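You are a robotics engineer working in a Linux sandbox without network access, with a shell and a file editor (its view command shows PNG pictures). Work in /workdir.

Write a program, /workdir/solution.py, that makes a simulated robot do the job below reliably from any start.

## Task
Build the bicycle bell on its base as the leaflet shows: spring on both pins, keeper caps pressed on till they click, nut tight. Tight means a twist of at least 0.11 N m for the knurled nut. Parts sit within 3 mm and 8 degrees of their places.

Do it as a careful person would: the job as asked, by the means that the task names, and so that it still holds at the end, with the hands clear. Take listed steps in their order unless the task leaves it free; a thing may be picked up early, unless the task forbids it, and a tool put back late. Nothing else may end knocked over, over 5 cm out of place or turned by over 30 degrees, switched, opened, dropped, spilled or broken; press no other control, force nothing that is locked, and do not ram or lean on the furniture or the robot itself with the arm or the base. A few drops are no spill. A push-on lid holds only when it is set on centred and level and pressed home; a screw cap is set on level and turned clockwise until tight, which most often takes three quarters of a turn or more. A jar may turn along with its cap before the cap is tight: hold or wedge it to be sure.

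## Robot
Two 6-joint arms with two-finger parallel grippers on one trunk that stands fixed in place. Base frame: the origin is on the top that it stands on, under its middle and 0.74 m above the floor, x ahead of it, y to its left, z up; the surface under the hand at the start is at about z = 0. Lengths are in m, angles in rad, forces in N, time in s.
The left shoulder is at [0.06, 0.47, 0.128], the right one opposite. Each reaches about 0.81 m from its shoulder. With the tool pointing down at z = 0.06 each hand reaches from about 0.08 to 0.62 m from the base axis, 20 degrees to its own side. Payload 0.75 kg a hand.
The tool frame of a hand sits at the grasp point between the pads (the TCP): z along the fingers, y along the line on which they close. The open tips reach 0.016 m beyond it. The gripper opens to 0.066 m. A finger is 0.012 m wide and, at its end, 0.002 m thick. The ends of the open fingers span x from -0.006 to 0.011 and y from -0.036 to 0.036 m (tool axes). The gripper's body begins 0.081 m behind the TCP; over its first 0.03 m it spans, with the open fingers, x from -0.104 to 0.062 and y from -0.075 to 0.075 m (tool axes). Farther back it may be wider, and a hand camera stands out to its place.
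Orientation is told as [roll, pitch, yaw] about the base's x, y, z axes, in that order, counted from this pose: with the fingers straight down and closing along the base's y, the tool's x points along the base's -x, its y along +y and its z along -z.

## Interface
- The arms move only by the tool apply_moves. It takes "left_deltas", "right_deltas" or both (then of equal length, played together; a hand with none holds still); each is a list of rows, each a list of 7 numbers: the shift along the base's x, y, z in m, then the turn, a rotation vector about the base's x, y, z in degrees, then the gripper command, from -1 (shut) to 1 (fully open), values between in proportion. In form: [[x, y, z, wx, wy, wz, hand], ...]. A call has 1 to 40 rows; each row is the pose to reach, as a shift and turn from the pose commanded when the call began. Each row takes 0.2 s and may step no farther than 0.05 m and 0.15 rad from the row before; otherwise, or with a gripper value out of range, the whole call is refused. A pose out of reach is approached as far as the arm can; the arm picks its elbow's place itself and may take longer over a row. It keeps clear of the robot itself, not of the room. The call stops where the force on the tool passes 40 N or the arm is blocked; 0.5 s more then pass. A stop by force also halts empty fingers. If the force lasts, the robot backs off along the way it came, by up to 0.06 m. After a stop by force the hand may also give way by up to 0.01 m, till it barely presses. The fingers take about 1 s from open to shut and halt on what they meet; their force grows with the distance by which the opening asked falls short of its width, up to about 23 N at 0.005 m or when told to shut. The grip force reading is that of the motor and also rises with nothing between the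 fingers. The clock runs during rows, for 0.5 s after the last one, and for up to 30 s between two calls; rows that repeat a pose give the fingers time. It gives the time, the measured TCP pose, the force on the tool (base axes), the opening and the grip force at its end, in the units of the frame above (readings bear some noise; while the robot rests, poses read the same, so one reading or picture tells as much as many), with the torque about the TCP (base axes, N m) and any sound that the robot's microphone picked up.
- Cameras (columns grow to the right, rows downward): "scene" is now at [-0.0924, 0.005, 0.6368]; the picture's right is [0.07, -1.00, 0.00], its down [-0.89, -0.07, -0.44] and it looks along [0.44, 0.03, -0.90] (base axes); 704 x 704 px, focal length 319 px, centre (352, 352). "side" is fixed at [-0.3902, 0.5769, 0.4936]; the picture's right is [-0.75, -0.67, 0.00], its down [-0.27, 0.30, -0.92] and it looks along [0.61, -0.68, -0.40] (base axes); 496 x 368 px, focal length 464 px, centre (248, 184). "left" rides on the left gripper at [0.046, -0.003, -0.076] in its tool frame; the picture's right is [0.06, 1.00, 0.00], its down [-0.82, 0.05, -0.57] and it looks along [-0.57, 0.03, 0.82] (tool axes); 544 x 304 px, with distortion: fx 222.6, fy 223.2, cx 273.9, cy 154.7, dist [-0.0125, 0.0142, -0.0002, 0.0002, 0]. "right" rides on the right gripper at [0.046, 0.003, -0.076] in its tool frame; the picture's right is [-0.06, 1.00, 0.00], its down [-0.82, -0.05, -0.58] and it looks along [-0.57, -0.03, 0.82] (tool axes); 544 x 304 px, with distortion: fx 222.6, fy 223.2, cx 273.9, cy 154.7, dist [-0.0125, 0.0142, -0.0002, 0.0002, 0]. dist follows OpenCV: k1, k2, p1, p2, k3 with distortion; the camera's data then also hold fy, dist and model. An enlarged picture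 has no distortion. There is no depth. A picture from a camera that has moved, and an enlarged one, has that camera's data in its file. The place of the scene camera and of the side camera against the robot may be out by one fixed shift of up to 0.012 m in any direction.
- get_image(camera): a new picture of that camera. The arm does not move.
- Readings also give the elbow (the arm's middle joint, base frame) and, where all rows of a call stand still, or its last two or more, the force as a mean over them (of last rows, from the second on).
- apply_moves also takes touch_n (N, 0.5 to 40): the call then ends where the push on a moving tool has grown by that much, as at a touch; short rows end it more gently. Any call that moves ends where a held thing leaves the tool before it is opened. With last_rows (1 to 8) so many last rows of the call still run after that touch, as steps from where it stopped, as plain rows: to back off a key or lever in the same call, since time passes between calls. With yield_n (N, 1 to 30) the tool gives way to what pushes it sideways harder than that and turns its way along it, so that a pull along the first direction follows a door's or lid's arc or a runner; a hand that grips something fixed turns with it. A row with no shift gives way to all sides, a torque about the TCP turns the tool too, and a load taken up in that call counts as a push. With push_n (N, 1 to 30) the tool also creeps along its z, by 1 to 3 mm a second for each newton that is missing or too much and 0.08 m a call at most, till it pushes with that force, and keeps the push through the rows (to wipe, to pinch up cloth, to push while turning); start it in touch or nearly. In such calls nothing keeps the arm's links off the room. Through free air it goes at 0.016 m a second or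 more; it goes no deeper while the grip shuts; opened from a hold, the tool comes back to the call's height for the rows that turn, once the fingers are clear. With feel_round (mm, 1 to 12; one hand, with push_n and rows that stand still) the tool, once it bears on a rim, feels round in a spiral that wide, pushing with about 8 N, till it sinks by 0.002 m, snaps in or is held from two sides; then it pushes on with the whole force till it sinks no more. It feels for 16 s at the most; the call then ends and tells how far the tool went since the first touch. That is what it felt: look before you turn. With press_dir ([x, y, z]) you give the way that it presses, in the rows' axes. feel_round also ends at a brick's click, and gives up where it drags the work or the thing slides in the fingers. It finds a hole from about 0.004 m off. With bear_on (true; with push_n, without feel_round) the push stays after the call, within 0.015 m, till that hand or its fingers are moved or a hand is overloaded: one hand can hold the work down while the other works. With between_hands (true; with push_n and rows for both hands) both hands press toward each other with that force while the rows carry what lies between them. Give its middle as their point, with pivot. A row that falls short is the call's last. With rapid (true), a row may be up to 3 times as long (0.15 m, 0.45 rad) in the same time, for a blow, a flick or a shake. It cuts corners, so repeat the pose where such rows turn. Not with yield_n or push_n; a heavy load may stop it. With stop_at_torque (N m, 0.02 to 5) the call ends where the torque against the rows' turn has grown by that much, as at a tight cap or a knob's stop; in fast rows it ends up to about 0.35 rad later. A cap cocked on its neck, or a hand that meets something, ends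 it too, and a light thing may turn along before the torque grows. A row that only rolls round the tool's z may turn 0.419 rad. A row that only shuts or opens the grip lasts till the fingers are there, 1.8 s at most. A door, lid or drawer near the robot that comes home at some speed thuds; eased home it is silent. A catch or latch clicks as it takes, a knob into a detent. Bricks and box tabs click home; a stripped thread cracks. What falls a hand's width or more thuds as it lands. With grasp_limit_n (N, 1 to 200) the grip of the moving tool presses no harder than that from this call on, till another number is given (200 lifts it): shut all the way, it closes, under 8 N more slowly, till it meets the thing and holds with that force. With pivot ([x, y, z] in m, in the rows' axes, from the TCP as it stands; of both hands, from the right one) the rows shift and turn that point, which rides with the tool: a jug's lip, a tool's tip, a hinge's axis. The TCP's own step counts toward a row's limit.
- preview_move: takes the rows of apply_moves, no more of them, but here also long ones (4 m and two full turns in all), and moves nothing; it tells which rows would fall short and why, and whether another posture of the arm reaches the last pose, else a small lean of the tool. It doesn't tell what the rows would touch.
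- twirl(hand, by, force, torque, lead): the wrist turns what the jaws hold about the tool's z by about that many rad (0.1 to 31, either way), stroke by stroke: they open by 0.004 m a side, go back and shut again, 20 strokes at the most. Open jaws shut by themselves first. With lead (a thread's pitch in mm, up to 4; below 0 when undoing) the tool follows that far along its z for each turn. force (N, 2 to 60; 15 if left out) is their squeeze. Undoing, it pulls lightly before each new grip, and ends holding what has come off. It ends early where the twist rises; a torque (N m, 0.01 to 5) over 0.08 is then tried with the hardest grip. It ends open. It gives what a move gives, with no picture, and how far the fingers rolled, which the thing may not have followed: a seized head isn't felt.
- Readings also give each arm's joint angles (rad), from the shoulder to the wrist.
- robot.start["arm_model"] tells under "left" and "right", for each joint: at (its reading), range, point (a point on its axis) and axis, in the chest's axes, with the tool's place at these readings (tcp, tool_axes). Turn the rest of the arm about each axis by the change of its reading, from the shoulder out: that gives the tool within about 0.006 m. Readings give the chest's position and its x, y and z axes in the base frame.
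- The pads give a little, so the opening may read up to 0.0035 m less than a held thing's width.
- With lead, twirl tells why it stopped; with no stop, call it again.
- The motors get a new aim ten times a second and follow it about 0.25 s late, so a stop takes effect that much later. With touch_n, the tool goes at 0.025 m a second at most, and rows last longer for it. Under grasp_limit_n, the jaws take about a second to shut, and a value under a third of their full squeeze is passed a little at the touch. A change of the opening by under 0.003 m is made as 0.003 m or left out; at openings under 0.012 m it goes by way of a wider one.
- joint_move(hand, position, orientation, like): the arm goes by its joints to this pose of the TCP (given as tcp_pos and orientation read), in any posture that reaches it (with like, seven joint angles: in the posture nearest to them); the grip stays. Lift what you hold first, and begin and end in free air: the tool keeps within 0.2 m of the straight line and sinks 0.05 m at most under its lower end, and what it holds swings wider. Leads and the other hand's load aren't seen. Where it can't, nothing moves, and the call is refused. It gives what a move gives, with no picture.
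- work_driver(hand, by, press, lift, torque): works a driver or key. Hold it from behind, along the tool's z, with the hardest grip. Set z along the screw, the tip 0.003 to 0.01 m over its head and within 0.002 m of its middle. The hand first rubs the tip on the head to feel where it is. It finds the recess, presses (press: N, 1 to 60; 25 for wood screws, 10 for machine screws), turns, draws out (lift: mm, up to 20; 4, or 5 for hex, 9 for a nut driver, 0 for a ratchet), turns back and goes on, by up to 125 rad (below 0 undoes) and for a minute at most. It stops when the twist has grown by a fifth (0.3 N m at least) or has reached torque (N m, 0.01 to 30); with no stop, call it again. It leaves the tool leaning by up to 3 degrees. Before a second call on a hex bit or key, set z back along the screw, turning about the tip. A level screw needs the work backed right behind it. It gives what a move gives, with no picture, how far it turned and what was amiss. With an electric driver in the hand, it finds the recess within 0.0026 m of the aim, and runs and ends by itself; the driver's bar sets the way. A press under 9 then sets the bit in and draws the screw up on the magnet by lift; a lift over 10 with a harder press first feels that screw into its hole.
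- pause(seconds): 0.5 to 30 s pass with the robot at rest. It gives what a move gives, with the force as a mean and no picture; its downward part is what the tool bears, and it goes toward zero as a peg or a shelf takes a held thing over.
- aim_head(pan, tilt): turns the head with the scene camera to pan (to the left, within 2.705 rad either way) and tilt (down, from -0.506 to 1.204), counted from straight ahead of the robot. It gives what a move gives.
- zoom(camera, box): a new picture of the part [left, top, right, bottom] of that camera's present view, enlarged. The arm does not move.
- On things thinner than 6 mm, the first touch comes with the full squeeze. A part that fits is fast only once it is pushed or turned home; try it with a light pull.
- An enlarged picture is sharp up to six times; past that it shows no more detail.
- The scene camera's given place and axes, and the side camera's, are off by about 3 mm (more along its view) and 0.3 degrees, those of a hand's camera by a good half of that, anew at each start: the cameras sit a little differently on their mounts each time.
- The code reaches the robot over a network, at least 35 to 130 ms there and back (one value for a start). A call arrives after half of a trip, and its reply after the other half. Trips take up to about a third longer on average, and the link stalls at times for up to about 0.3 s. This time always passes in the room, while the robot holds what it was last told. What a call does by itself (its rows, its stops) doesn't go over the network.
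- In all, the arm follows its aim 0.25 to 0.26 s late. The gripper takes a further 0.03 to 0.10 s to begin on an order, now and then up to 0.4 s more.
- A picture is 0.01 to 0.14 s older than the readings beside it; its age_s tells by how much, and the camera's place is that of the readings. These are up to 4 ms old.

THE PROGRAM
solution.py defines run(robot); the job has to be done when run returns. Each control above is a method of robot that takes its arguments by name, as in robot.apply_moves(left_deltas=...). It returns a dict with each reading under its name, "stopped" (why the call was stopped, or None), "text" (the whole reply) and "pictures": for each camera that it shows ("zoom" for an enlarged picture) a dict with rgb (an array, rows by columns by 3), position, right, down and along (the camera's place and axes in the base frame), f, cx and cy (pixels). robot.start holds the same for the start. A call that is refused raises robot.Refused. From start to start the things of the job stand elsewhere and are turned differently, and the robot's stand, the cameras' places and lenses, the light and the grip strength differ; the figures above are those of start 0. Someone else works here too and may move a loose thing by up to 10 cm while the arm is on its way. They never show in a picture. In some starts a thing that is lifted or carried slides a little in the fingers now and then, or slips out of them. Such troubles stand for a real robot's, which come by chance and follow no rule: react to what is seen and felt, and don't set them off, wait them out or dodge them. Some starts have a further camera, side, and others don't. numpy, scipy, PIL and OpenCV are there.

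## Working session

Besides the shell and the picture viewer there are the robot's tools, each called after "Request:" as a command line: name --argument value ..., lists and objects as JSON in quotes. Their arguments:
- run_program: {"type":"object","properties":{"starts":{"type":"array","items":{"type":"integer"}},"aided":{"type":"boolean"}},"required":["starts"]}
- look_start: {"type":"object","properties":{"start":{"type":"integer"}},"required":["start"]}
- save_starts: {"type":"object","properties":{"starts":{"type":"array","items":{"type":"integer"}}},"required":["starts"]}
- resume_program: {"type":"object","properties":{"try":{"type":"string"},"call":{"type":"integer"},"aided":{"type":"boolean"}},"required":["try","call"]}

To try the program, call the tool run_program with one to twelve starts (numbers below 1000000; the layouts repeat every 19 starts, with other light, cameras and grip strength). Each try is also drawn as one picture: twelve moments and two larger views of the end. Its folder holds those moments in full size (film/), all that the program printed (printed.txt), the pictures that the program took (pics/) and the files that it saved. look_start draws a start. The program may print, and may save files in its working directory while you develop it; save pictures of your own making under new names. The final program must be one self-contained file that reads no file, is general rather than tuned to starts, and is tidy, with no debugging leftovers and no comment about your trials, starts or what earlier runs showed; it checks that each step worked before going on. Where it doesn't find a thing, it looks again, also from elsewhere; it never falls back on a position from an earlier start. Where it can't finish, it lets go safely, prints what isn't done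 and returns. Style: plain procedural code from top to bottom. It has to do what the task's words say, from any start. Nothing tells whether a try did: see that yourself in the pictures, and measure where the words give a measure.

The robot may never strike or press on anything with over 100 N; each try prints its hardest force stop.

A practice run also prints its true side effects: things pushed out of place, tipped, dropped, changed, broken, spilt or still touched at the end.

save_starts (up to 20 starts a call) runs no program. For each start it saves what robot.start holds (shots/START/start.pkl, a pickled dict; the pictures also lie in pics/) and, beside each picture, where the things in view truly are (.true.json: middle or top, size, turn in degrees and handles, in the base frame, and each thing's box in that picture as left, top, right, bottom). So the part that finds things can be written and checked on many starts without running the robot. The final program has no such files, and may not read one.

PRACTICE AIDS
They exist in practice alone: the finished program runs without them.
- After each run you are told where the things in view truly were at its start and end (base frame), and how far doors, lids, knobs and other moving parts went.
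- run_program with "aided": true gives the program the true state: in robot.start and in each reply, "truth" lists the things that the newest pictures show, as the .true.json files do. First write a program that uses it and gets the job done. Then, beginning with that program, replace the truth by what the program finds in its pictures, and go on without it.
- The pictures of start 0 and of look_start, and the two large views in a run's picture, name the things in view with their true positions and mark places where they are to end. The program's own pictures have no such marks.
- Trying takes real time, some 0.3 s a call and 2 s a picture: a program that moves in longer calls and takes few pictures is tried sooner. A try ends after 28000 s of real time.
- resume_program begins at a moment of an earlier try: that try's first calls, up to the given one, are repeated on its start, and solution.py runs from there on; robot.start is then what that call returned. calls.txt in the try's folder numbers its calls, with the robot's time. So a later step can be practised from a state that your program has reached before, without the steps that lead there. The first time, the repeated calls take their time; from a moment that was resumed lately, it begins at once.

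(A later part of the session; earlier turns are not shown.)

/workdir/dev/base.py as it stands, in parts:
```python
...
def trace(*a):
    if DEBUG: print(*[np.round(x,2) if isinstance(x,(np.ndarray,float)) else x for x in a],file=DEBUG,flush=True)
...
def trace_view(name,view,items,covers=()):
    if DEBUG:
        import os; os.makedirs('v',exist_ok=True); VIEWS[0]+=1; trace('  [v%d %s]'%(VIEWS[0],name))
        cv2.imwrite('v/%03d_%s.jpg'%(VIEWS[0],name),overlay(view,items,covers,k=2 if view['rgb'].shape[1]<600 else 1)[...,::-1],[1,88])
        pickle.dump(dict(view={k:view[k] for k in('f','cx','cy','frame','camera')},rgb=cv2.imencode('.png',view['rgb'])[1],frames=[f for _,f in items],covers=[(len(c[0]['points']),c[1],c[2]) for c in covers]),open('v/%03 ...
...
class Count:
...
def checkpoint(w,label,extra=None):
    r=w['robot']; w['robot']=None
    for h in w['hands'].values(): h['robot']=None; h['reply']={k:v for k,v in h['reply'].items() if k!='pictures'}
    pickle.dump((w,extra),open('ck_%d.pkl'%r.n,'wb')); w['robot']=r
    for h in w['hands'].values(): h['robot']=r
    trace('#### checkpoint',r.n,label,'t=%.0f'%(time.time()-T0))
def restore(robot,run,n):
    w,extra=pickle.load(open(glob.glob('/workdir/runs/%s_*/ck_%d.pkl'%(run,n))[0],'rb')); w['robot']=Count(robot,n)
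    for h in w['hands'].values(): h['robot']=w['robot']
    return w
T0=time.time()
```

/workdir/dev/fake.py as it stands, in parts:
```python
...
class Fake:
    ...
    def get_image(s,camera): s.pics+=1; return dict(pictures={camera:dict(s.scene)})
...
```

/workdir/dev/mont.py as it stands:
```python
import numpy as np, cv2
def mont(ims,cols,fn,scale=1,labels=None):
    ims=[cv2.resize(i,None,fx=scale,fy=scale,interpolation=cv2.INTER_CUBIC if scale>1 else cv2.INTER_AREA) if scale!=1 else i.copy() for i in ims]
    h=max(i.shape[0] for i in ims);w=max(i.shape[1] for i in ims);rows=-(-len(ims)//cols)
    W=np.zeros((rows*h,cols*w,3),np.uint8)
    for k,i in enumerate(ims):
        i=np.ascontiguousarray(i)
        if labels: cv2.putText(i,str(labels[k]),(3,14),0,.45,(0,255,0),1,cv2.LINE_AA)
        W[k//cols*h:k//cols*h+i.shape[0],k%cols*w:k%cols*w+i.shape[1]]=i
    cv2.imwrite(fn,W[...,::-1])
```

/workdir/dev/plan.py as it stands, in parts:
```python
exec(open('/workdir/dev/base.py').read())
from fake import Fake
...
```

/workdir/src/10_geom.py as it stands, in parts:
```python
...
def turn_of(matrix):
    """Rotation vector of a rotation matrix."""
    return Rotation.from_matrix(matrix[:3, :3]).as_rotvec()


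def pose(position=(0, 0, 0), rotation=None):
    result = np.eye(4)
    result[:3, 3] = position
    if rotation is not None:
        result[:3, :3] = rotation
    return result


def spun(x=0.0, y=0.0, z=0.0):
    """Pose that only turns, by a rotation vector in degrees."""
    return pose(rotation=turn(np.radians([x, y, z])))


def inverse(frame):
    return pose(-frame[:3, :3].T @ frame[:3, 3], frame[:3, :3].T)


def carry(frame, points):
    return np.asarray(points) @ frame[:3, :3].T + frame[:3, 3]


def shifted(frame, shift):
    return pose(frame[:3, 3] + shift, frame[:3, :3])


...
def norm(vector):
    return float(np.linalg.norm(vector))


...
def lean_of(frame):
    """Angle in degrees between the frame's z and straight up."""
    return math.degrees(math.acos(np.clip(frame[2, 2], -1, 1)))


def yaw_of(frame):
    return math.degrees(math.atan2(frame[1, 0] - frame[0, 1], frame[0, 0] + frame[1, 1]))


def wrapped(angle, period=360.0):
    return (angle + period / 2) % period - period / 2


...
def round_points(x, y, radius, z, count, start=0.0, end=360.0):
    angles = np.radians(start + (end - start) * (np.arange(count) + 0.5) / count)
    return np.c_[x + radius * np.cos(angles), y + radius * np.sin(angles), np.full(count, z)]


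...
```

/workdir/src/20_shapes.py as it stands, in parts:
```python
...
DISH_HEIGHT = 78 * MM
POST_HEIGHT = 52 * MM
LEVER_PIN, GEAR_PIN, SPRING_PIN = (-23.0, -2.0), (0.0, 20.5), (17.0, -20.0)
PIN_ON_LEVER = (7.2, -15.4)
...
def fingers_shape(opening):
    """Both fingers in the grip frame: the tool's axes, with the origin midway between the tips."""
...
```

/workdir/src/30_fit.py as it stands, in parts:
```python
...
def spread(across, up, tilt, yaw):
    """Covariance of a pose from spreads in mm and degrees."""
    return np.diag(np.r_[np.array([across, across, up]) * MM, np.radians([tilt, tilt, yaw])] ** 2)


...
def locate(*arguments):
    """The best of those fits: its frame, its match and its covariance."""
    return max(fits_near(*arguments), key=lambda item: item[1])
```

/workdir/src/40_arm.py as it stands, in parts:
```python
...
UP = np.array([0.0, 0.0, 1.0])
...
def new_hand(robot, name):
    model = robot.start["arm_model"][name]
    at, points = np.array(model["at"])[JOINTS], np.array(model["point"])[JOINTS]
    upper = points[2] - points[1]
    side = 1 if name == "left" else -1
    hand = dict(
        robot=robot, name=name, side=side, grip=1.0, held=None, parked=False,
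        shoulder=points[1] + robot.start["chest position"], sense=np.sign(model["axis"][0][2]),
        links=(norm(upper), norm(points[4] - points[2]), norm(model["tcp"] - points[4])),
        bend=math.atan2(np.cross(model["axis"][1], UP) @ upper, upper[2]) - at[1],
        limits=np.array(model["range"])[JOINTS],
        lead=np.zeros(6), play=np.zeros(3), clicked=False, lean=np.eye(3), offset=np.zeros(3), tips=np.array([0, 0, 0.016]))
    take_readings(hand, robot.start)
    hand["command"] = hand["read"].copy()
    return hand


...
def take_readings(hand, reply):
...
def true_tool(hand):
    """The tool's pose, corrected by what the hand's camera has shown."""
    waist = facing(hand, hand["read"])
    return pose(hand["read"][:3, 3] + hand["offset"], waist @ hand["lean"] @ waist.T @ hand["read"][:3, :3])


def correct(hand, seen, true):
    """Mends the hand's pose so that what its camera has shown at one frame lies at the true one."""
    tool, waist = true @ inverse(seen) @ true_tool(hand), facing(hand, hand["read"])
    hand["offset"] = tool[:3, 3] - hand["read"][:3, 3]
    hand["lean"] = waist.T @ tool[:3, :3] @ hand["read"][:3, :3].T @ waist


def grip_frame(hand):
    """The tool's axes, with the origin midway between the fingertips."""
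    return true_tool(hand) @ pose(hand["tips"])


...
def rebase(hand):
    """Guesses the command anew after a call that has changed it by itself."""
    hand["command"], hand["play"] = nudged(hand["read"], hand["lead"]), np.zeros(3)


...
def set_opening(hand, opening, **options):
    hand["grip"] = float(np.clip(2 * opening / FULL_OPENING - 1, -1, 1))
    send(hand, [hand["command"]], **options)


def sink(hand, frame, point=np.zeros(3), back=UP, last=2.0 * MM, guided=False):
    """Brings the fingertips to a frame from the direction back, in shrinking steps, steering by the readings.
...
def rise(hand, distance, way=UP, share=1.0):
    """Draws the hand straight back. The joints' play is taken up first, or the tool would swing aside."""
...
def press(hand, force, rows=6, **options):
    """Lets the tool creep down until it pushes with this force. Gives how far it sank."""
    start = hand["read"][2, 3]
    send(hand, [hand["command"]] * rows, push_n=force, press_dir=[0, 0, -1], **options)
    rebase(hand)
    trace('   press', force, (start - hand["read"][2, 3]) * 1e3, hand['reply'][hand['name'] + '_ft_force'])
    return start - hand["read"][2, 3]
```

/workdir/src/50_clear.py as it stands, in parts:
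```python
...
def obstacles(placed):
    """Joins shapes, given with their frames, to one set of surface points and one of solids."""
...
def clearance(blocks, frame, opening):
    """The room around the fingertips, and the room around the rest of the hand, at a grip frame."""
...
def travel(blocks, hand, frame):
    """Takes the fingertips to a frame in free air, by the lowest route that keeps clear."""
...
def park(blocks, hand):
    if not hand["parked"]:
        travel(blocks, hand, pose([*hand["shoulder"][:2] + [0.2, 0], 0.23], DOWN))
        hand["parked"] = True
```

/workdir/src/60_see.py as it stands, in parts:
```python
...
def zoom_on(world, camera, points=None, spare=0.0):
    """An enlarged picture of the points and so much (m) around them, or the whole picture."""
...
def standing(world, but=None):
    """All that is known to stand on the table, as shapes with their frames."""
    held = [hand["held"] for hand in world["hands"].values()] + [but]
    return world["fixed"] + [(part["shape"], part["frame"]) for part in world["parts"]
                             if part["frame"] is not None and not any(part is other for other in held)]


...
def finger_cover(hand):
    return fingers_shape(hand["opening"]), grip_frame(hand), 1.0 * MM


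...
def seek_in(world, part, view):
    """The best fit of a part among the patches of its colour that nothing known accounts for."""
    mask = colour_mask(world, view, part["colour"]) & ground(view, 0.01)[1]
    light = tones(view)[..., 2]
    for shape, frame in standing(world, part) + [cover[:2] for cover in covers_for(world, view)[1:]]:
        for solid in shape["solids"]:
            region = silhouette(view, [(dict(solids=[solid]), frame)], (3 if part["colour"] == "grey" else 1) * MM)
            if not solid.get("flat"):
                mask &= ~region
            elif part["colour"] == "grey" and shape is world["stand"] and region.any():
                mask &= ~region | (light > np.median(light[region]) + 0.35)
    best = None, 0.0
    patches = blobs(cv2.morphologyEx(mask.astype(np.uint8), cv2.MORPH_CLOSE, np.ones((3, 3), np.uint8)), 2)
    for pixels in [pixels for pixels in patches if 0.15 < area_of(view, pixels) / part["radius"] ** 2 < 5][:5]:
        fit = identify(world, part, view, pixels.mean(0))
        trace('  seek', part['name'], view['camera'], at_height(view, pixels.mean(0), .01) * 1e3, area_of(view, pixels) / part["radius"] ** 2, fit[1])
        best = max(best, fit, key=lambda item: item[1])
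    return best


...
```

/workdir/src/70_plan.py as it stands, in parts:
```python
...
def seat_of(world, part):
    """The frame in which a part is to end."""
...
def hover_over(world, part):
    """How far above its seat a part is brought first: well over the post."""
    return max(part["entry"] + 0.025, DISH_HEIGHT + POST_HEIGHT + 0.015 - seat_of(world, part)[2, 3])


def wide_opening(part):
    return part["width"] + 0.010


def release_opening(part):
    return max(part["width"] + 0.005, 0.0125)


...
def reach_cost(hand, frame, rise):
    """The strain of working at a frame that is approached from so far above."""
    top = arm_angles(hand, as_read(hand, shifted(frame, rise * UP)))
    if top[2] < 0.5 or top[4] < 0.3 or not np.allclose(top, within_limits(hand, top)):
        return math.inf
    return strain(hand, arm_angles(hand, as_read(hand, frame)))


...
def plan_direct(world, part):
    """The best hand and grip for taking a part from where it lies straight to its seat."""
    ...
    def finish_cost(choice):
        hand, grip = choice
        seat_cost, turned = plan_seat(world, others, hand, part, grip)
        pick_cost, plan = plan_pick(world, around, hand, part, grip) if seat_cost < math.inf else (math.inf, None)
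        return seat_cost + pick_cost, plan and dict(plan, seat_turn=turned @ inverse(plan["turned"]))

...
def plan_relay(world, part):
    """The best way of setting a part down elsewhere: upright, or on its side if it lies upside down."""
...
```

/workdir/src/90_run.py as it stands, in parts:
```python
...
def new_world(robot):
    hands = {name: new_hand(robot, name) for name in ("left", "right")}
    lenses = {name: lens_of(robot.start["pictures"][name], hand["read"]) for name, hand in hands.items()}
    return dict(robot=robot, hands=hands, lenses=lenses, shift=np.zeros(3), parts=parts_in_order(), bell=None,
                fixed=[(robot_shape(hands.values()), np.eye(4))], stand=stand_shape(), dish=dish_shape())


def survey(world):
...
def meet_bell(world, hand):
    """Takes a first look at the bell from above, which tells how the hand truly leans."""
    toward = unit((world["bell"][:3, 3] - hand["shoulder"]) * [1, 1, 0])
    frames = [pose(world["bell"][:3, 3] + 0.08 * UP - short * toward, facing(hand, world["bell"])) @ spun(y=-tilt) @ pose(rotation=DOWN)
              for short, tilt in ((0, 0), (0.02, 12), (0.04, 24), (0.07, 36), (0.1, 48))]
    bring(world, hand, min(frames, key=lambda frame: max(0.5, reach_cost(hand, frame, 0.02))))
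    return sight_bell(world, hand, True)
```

```bash
cd /workdir; cat > src/80_act.py <<'EOF'

# ---------------------------------------------------------------- looking with the hands

GOOD_MATCH = 0.28


def spread_in(frame, origin, sigmas):
    """Covariance of a pose at origin, from spreads in mm and degrees along and about the axes of a frame."""
    axes = frame[:3, :3]
    mix = np.block([[axes, np.cross(axes.T, origin - frame[:3, 3]).T], [np.zeros((3, 3)), axes]])
    return mix @ np.diag(np.r_[np.array(sigmas[:3]) * MM, np.radians(sigmas[3:])] ** 2) @ mix.T


def hand_covers(world, hand, but=None):
    """What may hide something at the bell from a hand's camera, apart from the base itself."""
    covers = [finger_cover(hand)] + [(part["shape"], part["frame"], 0.4 * MM) for part in world["parts"]
                                     if part["built"] and part is not but]
    if hand["held"] and hand["held"] is not but:
        covers.append((hand["held"]["shape"], grip_frame(hand) @ hand["hold"], MM))
    return covers


def sight_fingers(world, hand):
    """Finds where the fingertips lie before the hand's camera."""
    frame, shape = grip_frame(hand), fingers_shape(hand["opening"])
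    view = zoom_on(world, hand["name"], carry(frame, shape["points"]), 8 * MM)
    seen, match, _ = locate(shape, [frame], [view], spread(3, 3, 0.2, 0.2), 6 * MM)
    trace_view('fingers', view, [(shape, seen)])
    trace('fingers', match, carry(inverse(true_tool(hand)), seen[:3, 3]) * 1e3)
    if match > GOOD_MATCH:
        hand["tips"] = carry(inverse(true_tool(hand)), seen[:3, 3])
    return match > GOOD_MATCH


def sight_stand(world, hand, reach, tilt):
    """Fits the whole stand in a hand's camera, and mends the hand's pose by it."""
    bell = world["bell"]
    view = zoom_on(world, hand["name"], carry(bell, [[-0.01, 0, 0], [0.07, 0, -0.03]]), 0.04 + reach)
    covers = hand_covers(world, hand)
    guesses = [shifted(bell, up * reach * UP) for up in (0, 0.3, -0.3)]
    seen, match, _ = locate(world["stand"], guesses, [view], spread(0.4 * reach / MM, 0.3 * reach / MM, tilt, tilt), reach, covers)
    trace_view('stand', view, [(world["stand"], seen)], covers)
    trace('  stand', match, gap(bell, seen) * DEG)
    if match > 0.2:
        correct(hand, seen, bell)
        hand["at_bell"] = hand["offset"]
    return match > 0.2


def sight_dish(world, hand):
    """The same by the dish alone, which is finer."""
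    bell = world["bell"]
    view = zoom_on(world, hand["name"], carry(bell, np.r_[round_points(0, 0, 0.037, 0, 16), [POST_HEIGHT * UP]]), 4 * MM)
    covers = hand_covers(world, hand)
    seen, match, _ = locate(world["dish"], [bell], [view], spread(2, 2, 1, 1), 3 * MM, covers)
    trace_view('dish', view, [(world["dish"], seen)], covers)
    trace('  dish', match, gap(bell, seen) * DEG, hand['offset'] * 1e3, np.degrees(turn_of(hand['lean'])))
    if match > GOOD_MATCH:
        correct(hand, seen, bell)
        hand["at_bell"] = hand["offset"]
    return match > GOOD_MATCH


def sight_bell(world, hand, rough):
    """Mends a hand's pose by as much of the bell as its camera can see."""
    if any(part["built"] for part in world["parts"] if part["kind"] == "dome"):
        return sight_stand(world, hand, 0.02 if rough else 4 * MM, 0.7)
    return (not rough or sight_stand(world, hand, 0.03, 3)) and sight_dish(world, hand)


def sight_part(world, hand, part, covariance, reach, covers, turns=(np.eye(4),)):
    """Fits a part near its known frame in a hand's camera. Gives the frame and the match."""
    view = zoom_on(world, hand["name"], carry(part["frame"], part["corners"]), reach + 3 * MM)
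    about = pose(part["middle"])
    guesses = [part["frame"] @ about @ turned @ inverse(about) for turned in turns]
    seen, match, _ = locate(part["shape"], guesses, [view], covariance, reach, covers)
    trace_view(part['kind'], view, [(part["shape"], seen)], covers)
    trace('  part', part['name'], match, gap(part['frame'], seen) * DEG)
    return seen, match


def sight_held(world, hand):
    """Measures how the part lies between the fingers; it may have slid there."""
    part, frame = hand["held"], grip_frame(hand)
    part["frame"] = frame @ hand["hold"]
    if not grips(hand, part):
        return False
    covers = [finger_cover(hand), (world["dish"], world["bell"], 0.5 * MM)]
    covariance = spread_in(frame, part["frame"][:3, 3], (1.5, 0.6, 1.0, 1.5, 4, 4))
    seen, match = sight_part(world, hand, part, covariance, 3 * MM, covers)
    if match < max(GOOD_MATCH, 0.75 * hand["match"]):
        axis = part["frame"][:3, :3].T @ frame[:3, 1]
        turns = [spun(*angle * axis) for angle in range(-40, 41, 10)]
        seen, match = max((seen, match), sight_part(world, hand, part, 9 * covariance, 8 * MM, covers, turns), key=lambda fit: fit[1])
    if match > GOOD_MATCH:
        part["frame"], hand["hold"], hand["match"] = seen, inverse(frame) @ seen, match
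    return match > GOOD_MATCH


def sight_built(world, hand, part, loosely):
    """Measures a part that sits on the bell."""
    covers = hand_covers(world, hand, part) + [(world["dish"], world["bell"], 0)]
    covariance, reach = (spread(2, 2, 1.2, 6), 4 * MM) if loosely else (spread(0.7, 0.5, 0.5, 2), 1.5 * MM)
    turns = [spun(z=yaw) for yaw in ((0, -6, 6) if loosely and part["period"] else (0,))]
    seen, match = sight_part(world, hand, part, covariance, reach, covers, turns)
    if match > GOOD_MATCH:
        part["frame"] = seen
    return match > GOOD_MATCH


# ---------------------------------------------------------------- taking and placing

def grips(hand, part):
    return part["width"] - 4.5 * MM < hand["opening"] < part["width"] + 1.5 * MM


def bring(world, hand, frame):
    """Parks the other hand, and takes this one to a frame in free air."""
    for other in world["hands"].values():
        if other is not hand:
            park(obstacles(standing(world)), other)
    return travel(obstacles(standing(world)), hand, frame)


def follow_part(world, hand, part, reach):
    """Fits a loose part in a hand's camera. What it seems shifted by is put down to the hand."""
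    covers = [finger_cover(hand), (world["stand"], world["bell"], MM)]
    turns = [spun(z=yaw) for yaw in ((0, -6, 6) if part["period"] and reach > 5 * MM else (0,))]
    seen, match = sight_part(world, hand, part, spread(reach / MM, min(reach / MM, 6), 1, 3), reach, covers, turns)
    if match > GOOD_MATCH:
        shift = carry(part["frame"], part["middle"]) - carry(seen, part["middle"])
        hand["offset"], part["frame"] = hand["offset"] + shift, shifted(seen, shift)
    return match > GOOD_MATCH


def pick(world, part, plan):
    """Takes a part and lifts it. A part that is not where it was thought to be loses its frame."""
    hand, grip, back = plan["hand"], plan["grip"], plan["back"]
    set_opening(hand, wide_opening(part))
    bring(world, hand, shifted(part["frame"] @ grip, (plan["distance"] + 0.02) * back))
    for reach, height, last in ((0.015, 0.024, 5 * MM), (4 * MM, 0.012, 3 * MM), (2 * MM, 0.0, 2 * MM)):
        if not follow_part(world, hand, part, reach):
            part["frame"] = None
            rise(hand, HOVER, back)
            return False
        sink(hand, shifted(part["frame"] @ grip, height * back), back=back, last=last)
    set_opening(hand, 0.0, grasp_limit_n=part["squeeze"])
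    trace('  shut', hand['opening'] * 1e3)
    if not grips(hand, part):
        set_opening(hand, wide_opening(part), grasp_limit_n=200)
        rise(hand, plan["distance"], back)
        return False
    hand["held"], hand["hold"], hand["match"] = part, inverse(grip_frame(hand)) @ part["frame"], 0.0
    sight_held(world, hand)
    rise(hand, plan["distance"], back)
    part["rest"] = None
    return sight_held(world, hand)


def let_go(world, hand, distance, share=1.0):
    """Opens as wide as there is room for, and draws back."""
    part, frame = hand["held"], grip_frame(hand)
    part["frame"] = frame @ hand["hold"]
    blocks = obstacles(standing(world))
    roomy = clearance(blocks, shifted(frame, 3 * MM * UP), wide_opening(part))[0] > 2.5 * MM
    set_opening(hand, wide_opening(part) if roomy else release_opening(part), grasp_limit_n=200)
    trace('  open', roomy, gap(frame, grip_frame(hand))[:3] * 1e3)
    hand["held"] = None
    rise(hand, distance, share=share)


def put_down(world, hand, place):
    """Sets the held part down at a free place."""
    frame = place @ inverse(hand["hold"])
    bring(world, hand, shifted(frame, HOVER * UP))
    if not sight_held(world, hand):
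        return False
    sink(hand, shifted(frame, 9 * MM * UP), last=4 * MM)
    sink(hand, shifted(frame, -9 * MM * UP), last=2 * MM, guided=True)
    part = hand["held"]
    lowest = carry(grip_frame(hand) @ hand["hold"], part["corners"])[:, 2].min()
    hand["offset"] = hand["offset"] + (carry(place, part["corners"])[:, 2].min() - lowest) * UP
    let_go(world, hand, HOVER)
    return True


def aim(world, hand, height):
    """The grip frame at which the held part is so far above its seat."""
    return shifted(seat_of(world, hand["held"]) @ hand["turn"] @ inverse(hand["hold"]), height * UP)


def lower(world, hand, height, last=2 * MM, guided=False):
    return sink(hand, aim(world, hand, height), hand["hold"][:3, 3], last=last, guided=guided)


def take_aim(world, hand, rough):
    """Measures the held part, the bell and what the part is to sit on, all from the same place."""
    part = hand["held"]
    if not sight_held(world, hand):
        return False
    if part["kind"] == "dome":
        seen = sight_stand(world, hand, 4 * MM, 0.3)
    else:
        seen = sight_bell(world, hand, rough)
    if part["host"]:
        sight_built(world, hand, part["host"], rough)
    trace('  at', gap(aim(world, hand, 0), grip_frame(hand)) * DEG)
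    return True


def come_over(world, hand):
    """Brings the held part over its seat. The dome hides the dish, so that is looked at from beside it."""
    part, hand["offset"] = hand["held"], hand["at_bell"]
    hover = aim(world, hand, hover_over(world, part) + 5 * MM)
    if part["kind"] == "dome":
        sides = [shifted(hover, side * 0.075 * hover[:3, 1] + 0.01 * UP) for side in (1, -1)]
        bring(world, hand, min(sides, key=lambda frame: reach_cost(hand, frame, 0)))
        sight_bell(world, hand, True)
    bring(world, hand, hover)


def line_up(world, hand):
    """Lowers the held part in stages, with a look before each, till its bore meets the pin."""
    entry = hand["held"]["entry"]
    stages = [(entry + 0.018, 4 * MM), (entry + 6 * MM, 3 * MM), (entry - MM, 2 * MM)]
    if hand["held"]["kind"] == "rotor":
        stages[2:] = [(SHOULDER_HEIGHT + 6 * MM, 3 * MM), (SHOULDER_HEIGHT - MM, 2 * MM)]
    for index, (height, last) in enumerate(stages):
        if not take_aim(world, hand, index == 0):
            return False
        lower(world, hand, height, last)
    return True


def press_cap(world, hand):
    hand["clicked"] = False
    lower(world, hand, MM, guided=True)
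    for force in (14, 22, 30):
        if not hand["clicked"]:
            press(hand, force, 6)
    return hand["clicked"]


def screw_nut(world, hand):
    press(hand, 3)
    for _ in range(5):
        take_readings(hand, world["robot"].twirl(hand=hand["name"], by=31, force=15, torque=0.15, lead=0.8))
        trace_view('twirl', zoom_on(world, hand['name'], world['bell'][:3, 3] + 0.04 * UP, 0.03), [])
        trace('twirl', hand['reply']['stopped'], gap(aim(world, hand, 0), grip_frame(hand)) * DEG)
        if hand["reply"]["stopped"]:
            break
    rebase(hand)
    return True


def sits(world, part):
    """Whether a part, as last measured, is on its seat."""
    seat = seat_of(world, part)
    ends = np.array([[-16.6, 0, 0], [16.6, 0, 0]] if part["kind"] == "spring" else [[0, 0, 0]]) * MM
    miss = np.array([min(carry(part["frame"], ends) - end, key=norm) for end in carry(seat, ends)])
    askew = abs(wrapped(yaw_of(part["frame"]) - yaw_of(seat), part["period"])) if part["period"] > 90 else 0
    trace('  sits', part['name'], miss.ravel() * 1e3, askew, lean_of(part['frame']))
    return np.linalg.norm(miss[:, :2], axis=1).max() < 2 * MM and np.abs(miss[:, 2]).max() < 2.5 * MM and askew < 6


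def seat(world, hand):
    """Puts the held part on its seat, lets go of it and checks it."""
    part = hand["held"]
    come_over(world, hand)
    for _ in range(3):
        if not line_up(world, hand):
            return False
        if part["kind"] == "nut":
            home = screw_nut(world, hand)
        elif part["kind"] == "cap":
            home = press_cap(world, hand)
        else:
            home = lower(world, hand, part["drop"], 2.5 * MM, guided=True) < 2.5 * MM
        trace('  seated', home, gap(aim(world, hand, 0), grip_frame(hand)) * DEG)
        if home or part['kind'] == 'cap':
            break
        rise(hand, part["entry"] + 0.025)
    else:
        return False
    let_go(world, hand, hover_over(world, part), 0.5 if part["kind"] in ("cap", "nut") else 1.0)
    part["built"] = True
    sight_bell(world, hand, True)
    part["built"] = sight_built(world, hand, part, True) and sits(world, part)
    trace_truth(world, part)
    return part["built"]
EOF
python - <<'EOF'
s=open('/workdir/src/20_shapes.py').read()
s=s.replace("POST_HEIGHT = 52 * MM\n","SHOULDER_HEIGHT, POST_HEIGHT = 33 * MM, 52 * MM\n")
open('/workdir/src/20_shapes.py','w').write(s)
s=open('/workdir/src/40_arm.py').read()
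s=s.replace("offset=np.zeros(3), tips","offset=np.zeros(3), at_bell=np.zeros(3),\n        tips")
open('/workdir/src/40_arm.py','w').write(s)
s=open('/workdir/src/60_see.py').read()
s=s.replace('''(3 if part["colour"] == "grey" else 1) * MM)''','''(3 if part["colour"] == "grey" else 1) * MM + 0.05 * solid["radius"])''')
open('/workdir/src/60_see.py','w').write(s)
EOF
cat >> dev/base.py <<'EOF'
DEG=np.array([1e3,1e3,1e3,57.3,57.3,57.3])
def trace_truth(w,part):
    if DEBUG and 'truth' in w['robot'].start:
        T=w['robot'].get_image(camera='scene').get('truth') or []; T+=w['robot'].get_image(camera=[h for h in w['hands'].values() if not h['parked']][0]['name']).get('truth') or []
        T={(t['name'],tuple(t['centre'])):t for t in T if np.hypot(*(np.array(t['centre'][:2])-w['bell'][:2,3]))<.06}
        trace('  TRUTH bell yaw %.1f'%yaw_of(w['bell']),'; '.join('%s %s z%s y%.0f t%.0f'%(t['name'].split()[-1],t['centre'][:2],t['foot_top_z'],t['yaw'],t['tilt']) for t in T.values()))
EOF
cat > solution.py <<'EOF'
exec(open('/workdir/dev/base.py').read())
RESUME=None
def run(robot):
    global DEBUG
    DEBUG=open('dbg.txt','w')
    if RESUME: w=restore(robot,*RESUME)
    else:
        w=new_world(Count(robot)); survey(w)
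        for h in w['hands'].values(): meet_bell(w,h)
    for p in w['parts']:
        if p['built']: continue
        checkpoint(w,p['name'])
        c,pl=plan_direct(w,p)
        if not pl:
            c,pl=plan_relay(w,p); trace('== relay',p['name'],c,pl['hand']['name'])
            if not pick(w,p,pl): break
            put_down(w,pl['hand'],pl['place']); c,pl=plan_direct(w,p)
        trace('== plan',p['name'],c,pl['hand']['name'],np.degrees(math.atan2(pl['grip'][2,0],-pl['grip'][2,2])))
        if not pick(w,p,pl): break
        pl['hand']['turn']=pl['seat_turn']
        if p['kind']=='nut': checkpoint(w,'nut held',pl['hand']['name'])
        if not seat(w,pl['hand']):
            print('failed',p['name'])
            if pl['hand']['held']: break
            p['built']=True
    print('time',time.time()-T0)
EOF
```

```text
(no output)
```

Request:
run_program --starts '[16,18,13,6]' --aided true

```text
start 16: the program crashed; ended at 593 s after 697 calls; force stops 0; side effects: none; picture: runs/017_start16/film.png
truly, at the start (base frame, m): thumb lever middle [0.246, 0.211, 0.032], turned -73.0 degrees; return spring middle [0.281, 0.12, 0.025], turned -73.0 degrees; step gear middle [0.159, 0.193, 0.027], turned -73.0 degrees; bell rotor middle [0.135, -0.067, 0.013], turned 154.0 degrees; striker ring middle [0.208, -0.17, 0.025], turned -78.0 degrees; striker ring middle [0.22, -0.224, 0.025], turned -78.0 degrees; bell dome middle [0.082, -0.146, 0.018], turned -90.0 degrees; keeper cap middle [0.231, -0.273, 0.024], turned -78.0 degrees; keeper cap middle [0.24, -0.317, 0.024], turned -78.0 degrees; knurled nut middle [0.187, -0.408, 0.007], turned 100.0 degrees; dome board middle [0.277, -0.227, 0.013], turned -78.0 degrees; gear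 board middle [0.223, 0.155, 0.016], turned -73.0 degrees; leaflet middle [0.551, -0.099, 0.133], turned -77.0 degrees
truly, at the end (base frame, m): thumb lever middle [0.211, 0.02, 0.087], turned -89.0 degrees; return spring middle [0.201, -0.011, 0.081], turned -96.0 degrees; step gear middle [0.241, -0.01, 0.082], turned -148.0 degrees; bell rotor middle [0.22, -0.01, 0.091], turned -90.0 degrees; striker ring middle [0.22, 0.011, 0.093], turned -2.0 degrees; striker ring middle [0.22, -0.031, 0.093], turned -46.0 degrees; bell dome middle [0.219, -0.01, 0.106], turned -113.0 degrees; keeper cap middle [0.22, 0.011, 0.1], turned -77.0 degrees; keeper cap middle [0.22, -0.031, 0.1], turned -52.0 degrees; knurled nut middle [0.187, -0.408, 0.007], turned 100.0 degrees; gear board middle [0.224, 0.155, 0.016], turned -73.0 degrees; dome board middle [0.277, -0.227, 0.013], turned -78.0 degrees; leaflet middle [0.551, -0.099, 0.133], turned -77.0 degrees
failed spring
failed dome
Traceback (most recent call last):
  File "solution.py", line 15, in run
    c,pl=plan_relay(w,p); trace('== relay',p['name'],c,pl['hand']['name'])
                                                       ~~^^^^^^^^
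TypeError: 'NoneType' object is not subscriptable

start 18: the program ran to its end; ended at 119 s after 125 calls; force stops 0; side effects: none; picture: runs/017_start18/film.png
truly, at the start (base frame, m): thumb lever middle [0.269, 0.217, 0.032], turned -118.0 degrees; return spring middle [0.23, 0.127, 0.025], turned -118.0 degrees; step gear middle [0.195, 0.265, 0.027], turned -118.0 degrees; bell rotor middle [0.141, -0.071, 0.013], turned -170.0 degrees; striker ring middle [0.062, -0.16, 0.025], turned -100.0 degrees; striker ring middle [0.052, -0.214, 0.025], turned -100.0 degrees; bell dome middle [0.247, -0.11, 0.018], turned 92.0 degrees; keeper cap middle [0.043, -0.264, 0.024], turned -100.0 degrees; keeper cap middle [0.035, -0.308, 0.024], turned -100.0 degrees; knurled nut middle [0.153, -0.338, 0.021], turned -91.0 degrees; leaflet middle [0.496, 0.025, 0.133], turned -96.0 degrees; gear board middle [0.213, 0.193, 0.016], turned -118.0 degrees; dome board middle [0.103, -0.239, 0.013], turned -100.0 degrees
truly, at the end (base frame, m): thumb lever middle [0.161, 0.071, 0.087], turned -89.0 degrees; return spring middle [0.23, 0.127, 0.025], turned -118.0 degrees; step gear middle [0.195, 0.264, 0.027], turned -118.0 degrees; bell rotor middle [0.141, -0.071, 0.013], turned -170.0 degrees; striker ring middle [0.062, -0.16, 0.025], turned -100.0 degrees; striker ring middle [0.052, -0.214, 0.025], turned -100.0 degrees; bell dome middle [0.247, -0.11, 0.018], turned 92.0 degrees; keeper cap middle [0.043, -0.264, 0.024], turned -100.0 degrees; keeper cap middle [0.035, -0.308, 0.024], turned -100.0 degrees; knurled nut middle [0.153, -0.338, 0.021], turned -91.0 degrees; gear board middle [0.214, 0.193, 0.016], turned -118.0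 degrees; leaflet middle [0.496, 0.025, 0.133], turned -96.0 degrees; dome board middle [0.103, -0.239, 0.013], turned -100.0 degrees; stock pack middle [0.572, -0.52, 0.03], turned -98.0 degrees
time 114.79024410247803

start 13: the program ran to its end; ended at 693 s after 719 calls; force stops 0; side effects: none; picture: runs/017_start13/film.png
truly, at the start (base frame, m): thumb lever middle [0.291, 0.326, 0.032], turned -73.0 degrees; return spring middle [0.326, 0.235, 0.025], turned -73.0 degrees; step gear middle [0.204, 0.307, 0.027], turned -73.0 degrees; bell rotor middle [0.312, 0.038, 0.013], turned 13.0 degrees; striker ring middle [0.172, -0.151, 0.025], turned -106.0 degrees; striker ring middle [0.157, -0.204, 0.025], turned -106.0 degrees; bell dome middle [0.085, -0.141, 0.018], turned -3.0 degrees; keeper cap middle [0.143, -0.252, 0.024], turned -106.0 degrees; keeper cap middle [0.131, -0.295, 0.024], turned -106.0 degrees; knurled nut middle [0.348, -0.022, 0.007], turned 128.0 degrees; dome board middle [0.206, -0.233, 0.013], turned -106.0 degrees; gear board middle [0.268, 0.269, 0.016], turned -73.0 degrees; leaflet middle [0.558, 0.01, 0.133], turned -105.0 degrees
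truly, at the end (base frame, m): thumb lever middle [0.211, 0.07, 0.087], turned -86.0 degrees; return spring middle [0.202, 0.039, 0.081], turned -97.0 degrees; step gear middle [0.241, 0.04, 0.082], turned -80.0 degrees; bell rotor middle [0.22, 0.04, 0.091], turned -96.0 degrees; striker ring middle [0.222, 0.061, 0.093], turned 62.0 degrees; striker ring middle [0.217, 0.019, 0.093], turned -7.0 degrees; bell dome middle [0.085, -0.14, 0.018], turned 7.0 degrees; keeper cap middle [0.222, 0.061, 0.1], turned 83.0 degrees; keeper cap middle [0.218, 0.019, 0.1], turned 173.0 degrees; knurled nut middle [0.348, -0.022, 0.007], turned 128.0 degrees; gear board middle [0.268, 0.269, 0.016], turned -73.0 degrees; dome board middle [0.206, -0.233, 0.013], turned -106.0 degrees; leaflet middle [0.558, 0.01, 0.133], turned -105.0 degrees
failed second cap
failed dome
time 607.4339733123779

start 6: the program ran to its end; ended at 796 s after 885 calls; force stops 0; side effects: bl dome is still touched; picture: runs/017_start6/film.png
truly, at the start (base frame, m): thumb lever middle [0.273, 0.304, 0.032], turned -57.0 degrees; return spring middle [0.332, 0.227, 0.025], turned -57.0 degrees; step gear middle [0.195, 0.262, 0.027], turned -57.0 degrees; bell rotor middle [0.256, 0.119, 0.027], turned -111.0 degrees; striker ring middle [0.197, -0.189, 0.025], turned -78.0 degrees; striker ring middle [0.209, -0.242, 0.025], turned -78.0 degrees; bell dome middle [0.411, -0.034, 0.018], turned 180.0 degrees; keeper cap middle [0.22, -0.291, 0.024], turned -78.0 degrees; keeper cap middle [0.229, -0.335, 0.024], turned -78.0 degrees; knurled nut middle [0.144, 0.004, 0.007], turned 24.0 degrees; gear board middle [0.267, 0.244, 0.016], turned -57.0 degrees; dome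 board middle [0.266, -0.245, 0.013], turned -78.0 degrees; leaflet middle [0.592, 0.067, 0.133], turned -85.0 degrees
truly, at the end (base frame, m): thumb lever middle [0.261, 0.07, 0.087], turned -89.0 degrees; return spring middle [0.252, 0.039, 0.081], turned -95.0 degrees; step gear middle [0.29, 0.04, 0.082], turned -64.0 degrees; bell rotor middle [0.27, 0.04, 0.091], turned -78.0 degrees; striker ring middle [0.275, 0.02, 0.093], turned 122.0 degrees; striker ring middle [0.266, 0.061, 0.093], turned 172.0 degrees; bell dome middle [0.268, 0.036, 0.166], turned 109.0 degrees; keeper cap middle [0.275, 0.019, 0.1], turned 160.0 degrees; keeper cap middle [0.266, 0.06, 0.1], turned 177.0 degrees; knurled nut middle [0.144, 0.004, 0.007], turned 24.0 degrees; gear board middle [0.268, 0.243, 0.016], turned -56.0 degrees; leaflet middle [0.592, 0.067, 0.133], turned -85.0 degrees; dome board middle [0.266, -0.245, 0.013], turned -78.0 degrees
failed first cap
failed dome
time 740.7946317195892
```

```bash
cd /workdir; cat > dev/lg.sh <<'EOF'
#!/bin/bash
# lg.sh RUN FROMPATTERN [TOPATTERN] : compact log
awk -v a="$2" -v b="${3:-ZZZZ}" '$0~a{f=1} f&&$0~b&&!($0~a){exit} f' /workdir/runs/$1/dbg.txt | grep -v "${4:-   sink\|   rise}" | tr -s ' ' | sed 's/\[ /[/g; s/ \]/]/g' | paste -sd' ' | sed 's/####/\n####/g; s/ part / /g; s/  */ /g; s/\[v\([0-9]*\) [a-z]*\]/v\1/g'
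EOF
chmod +x dev/lg.sh; for s in 16 18 13 6; do echo "=== $s"; grep "== plan\|== relay\|seated\|sits\|REPLY\|press\|shut" runs/017_start$s/dbg.txt | tr -s ' ' | cut -c1-150 | paste -sd' ' | sed 's/== /\n/g'; done
```

```text
=== 16

plan lever 0.12 left 0.0  shut 10.1  seated True [-0.08 0.27 -0.07 0.49 -0.12 -0.19]  sits lever [0.04 0.26 0.69] 1.06 1.42 
plan spring 0.79 left 12.0  shut 39.4  seated True [ 0.02 -0.27 2.74 0.51 0.18 -0.32] 
plan gear 0.41 left 12.0  shut 23.0  seated True [ 0.45 0.13 0.56 0.05 0.25 -0.7 ]  sits gear [ 0.18 -0.25 1.74] 0 0.38 
plan rotor 0.07 right 0.0  shut 12.9  seated True [ 0.08 -0.19 0.87 1.73 -0.42 0.29]  sits rotor [-0.06 0.4 0.19] 0.84 0.2 
plan first ring 0.34 right 0.0  shut 16.8  seated True [ 0.05 -0.6 0.53 0.64 -0.54 0.2 ]  sits first ring [-0.02 -0.44 -0.11] 0 1.1 
plan second ring 0.32 right 0.0  shut 16.8  seated True [ 0.28 0.29 0.48 0.67 -0.32 0.4 ]  sits second ring [ 0.38 -0.46 -0.71] 0 0.29 
plan first cap 0.58 right 0.0  shut 10.9  REPLY None heard: snap  press 14 2.3 [0.1, -0.7, 15.4]  seated True [ 0.12 0.57 -1.45 0.92 -0.35 -0.27]  sits first cap [0.38 0.08 0.04] 0 0.27 
plan second cap 0.58 right 0.0  shut 10.9  REPLY None heard: snap  press 14 2.0 [0.1, -1.6, 17.9]  seated True [ 0.95 0.02 -1.18 0.93 -0.29 0.03]  sits second cap [-0.04 0.71 -0.41] 0 0.06 
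plan dome 0.03 right 0.0  shut 21.5  seated True [ 1.98 -1.21 1.05 1.15 -0.73 -1.09]  sits dome [ 2.27 -2.17 -2.69] 0 0.78
=== 18

plan lever 0.11 left 0.0  shut 10.4  seated True [-0.06 0.42 0.46 -0.28 0.1 -0.62]  sits lever [-0.07 0.27 0.05] 1.0 1.52 
plan spring 0.52 left 12.0
=== 13

plan lever 0.15 left 0.0  shut 10.5  seated True [-0.06 -0.1 0.6 0.44 -0.07 0.66]  sits lever [0.02 0.14 1.14] 2.77 1.81 
plan spring 0.91 left 12.0  shut 39.5  seated True [ 0.16 -0.33 2.61 0.04 -0.88 -0.15]  sits spring [ 0.65 -0.77 -0.82 0.45 -0.74 -1.17] 0.36 0.59 
plan gear 0.76 left 12.0  shut 23.3  seated True [ 0.02 -0.08 1. -0.58 0.15 0.76]  sits gear [ 0.39 -0.23 1.56] 0 2.8 
plan rotor 0.07 left 0.0  shut 13.0  seated False [ 0.37 0.13 31.42 0.02 -0.05 -0.06]  seated True [-0.18 -0.85 0.15 -0.38 -0.38 -0.27]  sits rotor [ 0.15 -0.28 0.31] 0.87 0.16 
plan first ring 0.65 right -12.0  shut 16.4  seated True [-0.28 -0.47 0.93 0.15 0.04 0.02]  sits first ring [-0.02 0.06 -0.31] 0 2.01 
plan second ring 0.29 right 0.0  shut 16.8  seated True [-0.54 -1.07 0.95 0.21 0.01 0.09]  sits second ring [-0.37 -0.97 -0.37] 0 0.61 
plan first cap 0.75 right 12.0  shut 10.9  press 14 1.7 [2.0, 2.9, 17.2]  REPLY None heard: snap  press 22 2.5 [0.0, -0.3, 23.0]  seated True [ 0.82 2.53 -2.9 2.33 -1. -0.28]  sits first cap [ 0.48 -0.26 -0.06] 0 0.11 
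plan second cap 0.55 right 0.0  shut 10.9  REPLY None heard: snap  press 14 3.1 [1.6, 3.1, 16.8]  seated True [-0.32 0.36 -1.61 1.42 -0.8 0.42]  sits second cap [-1.67 1.15 -0.15] 0 0.35 
plan dome 0.66 right -24.0  shut 22.7  REPLY stopped in row 7 (right hand): the held thing left the tool; the commanded pose is now the measured one stopped in row 7 (right hand): the held
=== 6

plan lever 0.12 left 0.0  shut 10.1  seated True [ 0.07 0.04 -0.09 0.02 -0.09 0.35]  sits lever [0.03 0.17 0.85] 1.62 2.35 
plan spring 0.8 left 12.0  shut 39.5  seated True [ 0.72 -0.88 3.15 -0.58 -0.24 -0.11]  sits spring [ 0.14 -0.7 -0.99 0.58 -0.74 -1.01] 0.76 1.05 
plan gear 0.85 left -12.0  shut 22.7  seated False [ 0.55 -0.14 6.84 -0.5 -0.27 -0.04]  seated True [ 0.43 0.16 0.72 -0.33 -0.19 0.11]  sits gear [ 0.31 -0.11 1.25] 0 0.1 
plan rotor 0.17 left 12.0  shut 12.6  seated True [-0.49 -0.6 0.28 -0.38 -0.42 0.06]  sits rotor [ 0.24 0.02 -0.11] 0.59 0.22 
plan first ring 0.63 right 12.0  shut 16.4  seated False [-0.12 -0.89 7.15 0.12 0.13 -0.2 ]  seated True [-0.23 0.09 1.02 -0.26 0.61 -0.98]  sits first ring [-0.52 0.39 -0.13] 0 2.19 
plan second ring 0.89 right 12.0  shut 15.7  seated True [ 0.21 0.38 -0.51 0.18 -0.2 0.11]  sits second ring [-0.3 0.11 -0.95] 0 2.8 
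plan first cap 0.74 right 12.0  shut 10.5  press 14 1.1 [2.2, 0.3, 16.4]  REPLY None heard: snap  press 22 1.8 [-0.2, -2.7, 24.0]  seated True [ 2.67 0.67 -2.93 1.87 -1.1 -0.42]  sits first cap [ 2.99 0.2 -0.48] 0 0.14 
plan second cap 1.06 right 12.0  shut 10.5  REPLY None right hand out of reach, approached as far as the arm can: row 32 (row 32: the arm is stretched; short by 0.009 m and 0.052 rad)  press 14 2.6 [4.5, 2.8, 15.7]  REPLY None heard: snap  press 22 2.3 [1.3, -2.2, 21.5]  seated True [ 1.62 1.31 -3.41 2.27 -0.9 -0.64]  sits second cap [ 0.63 -0.97 -1.35] 0 0.06 
plan dome 0.78 right -24.0  shut 23.1  seated False [-4.21 -2.41 17.33 -0.09 -0.51 -0.03]  seated False [-3.56 -5.63 20.25 0.44 -0.42 -0.07]  seated False [-5.78 -4.99 17.41 0.51 -0.3 -0.01]
```

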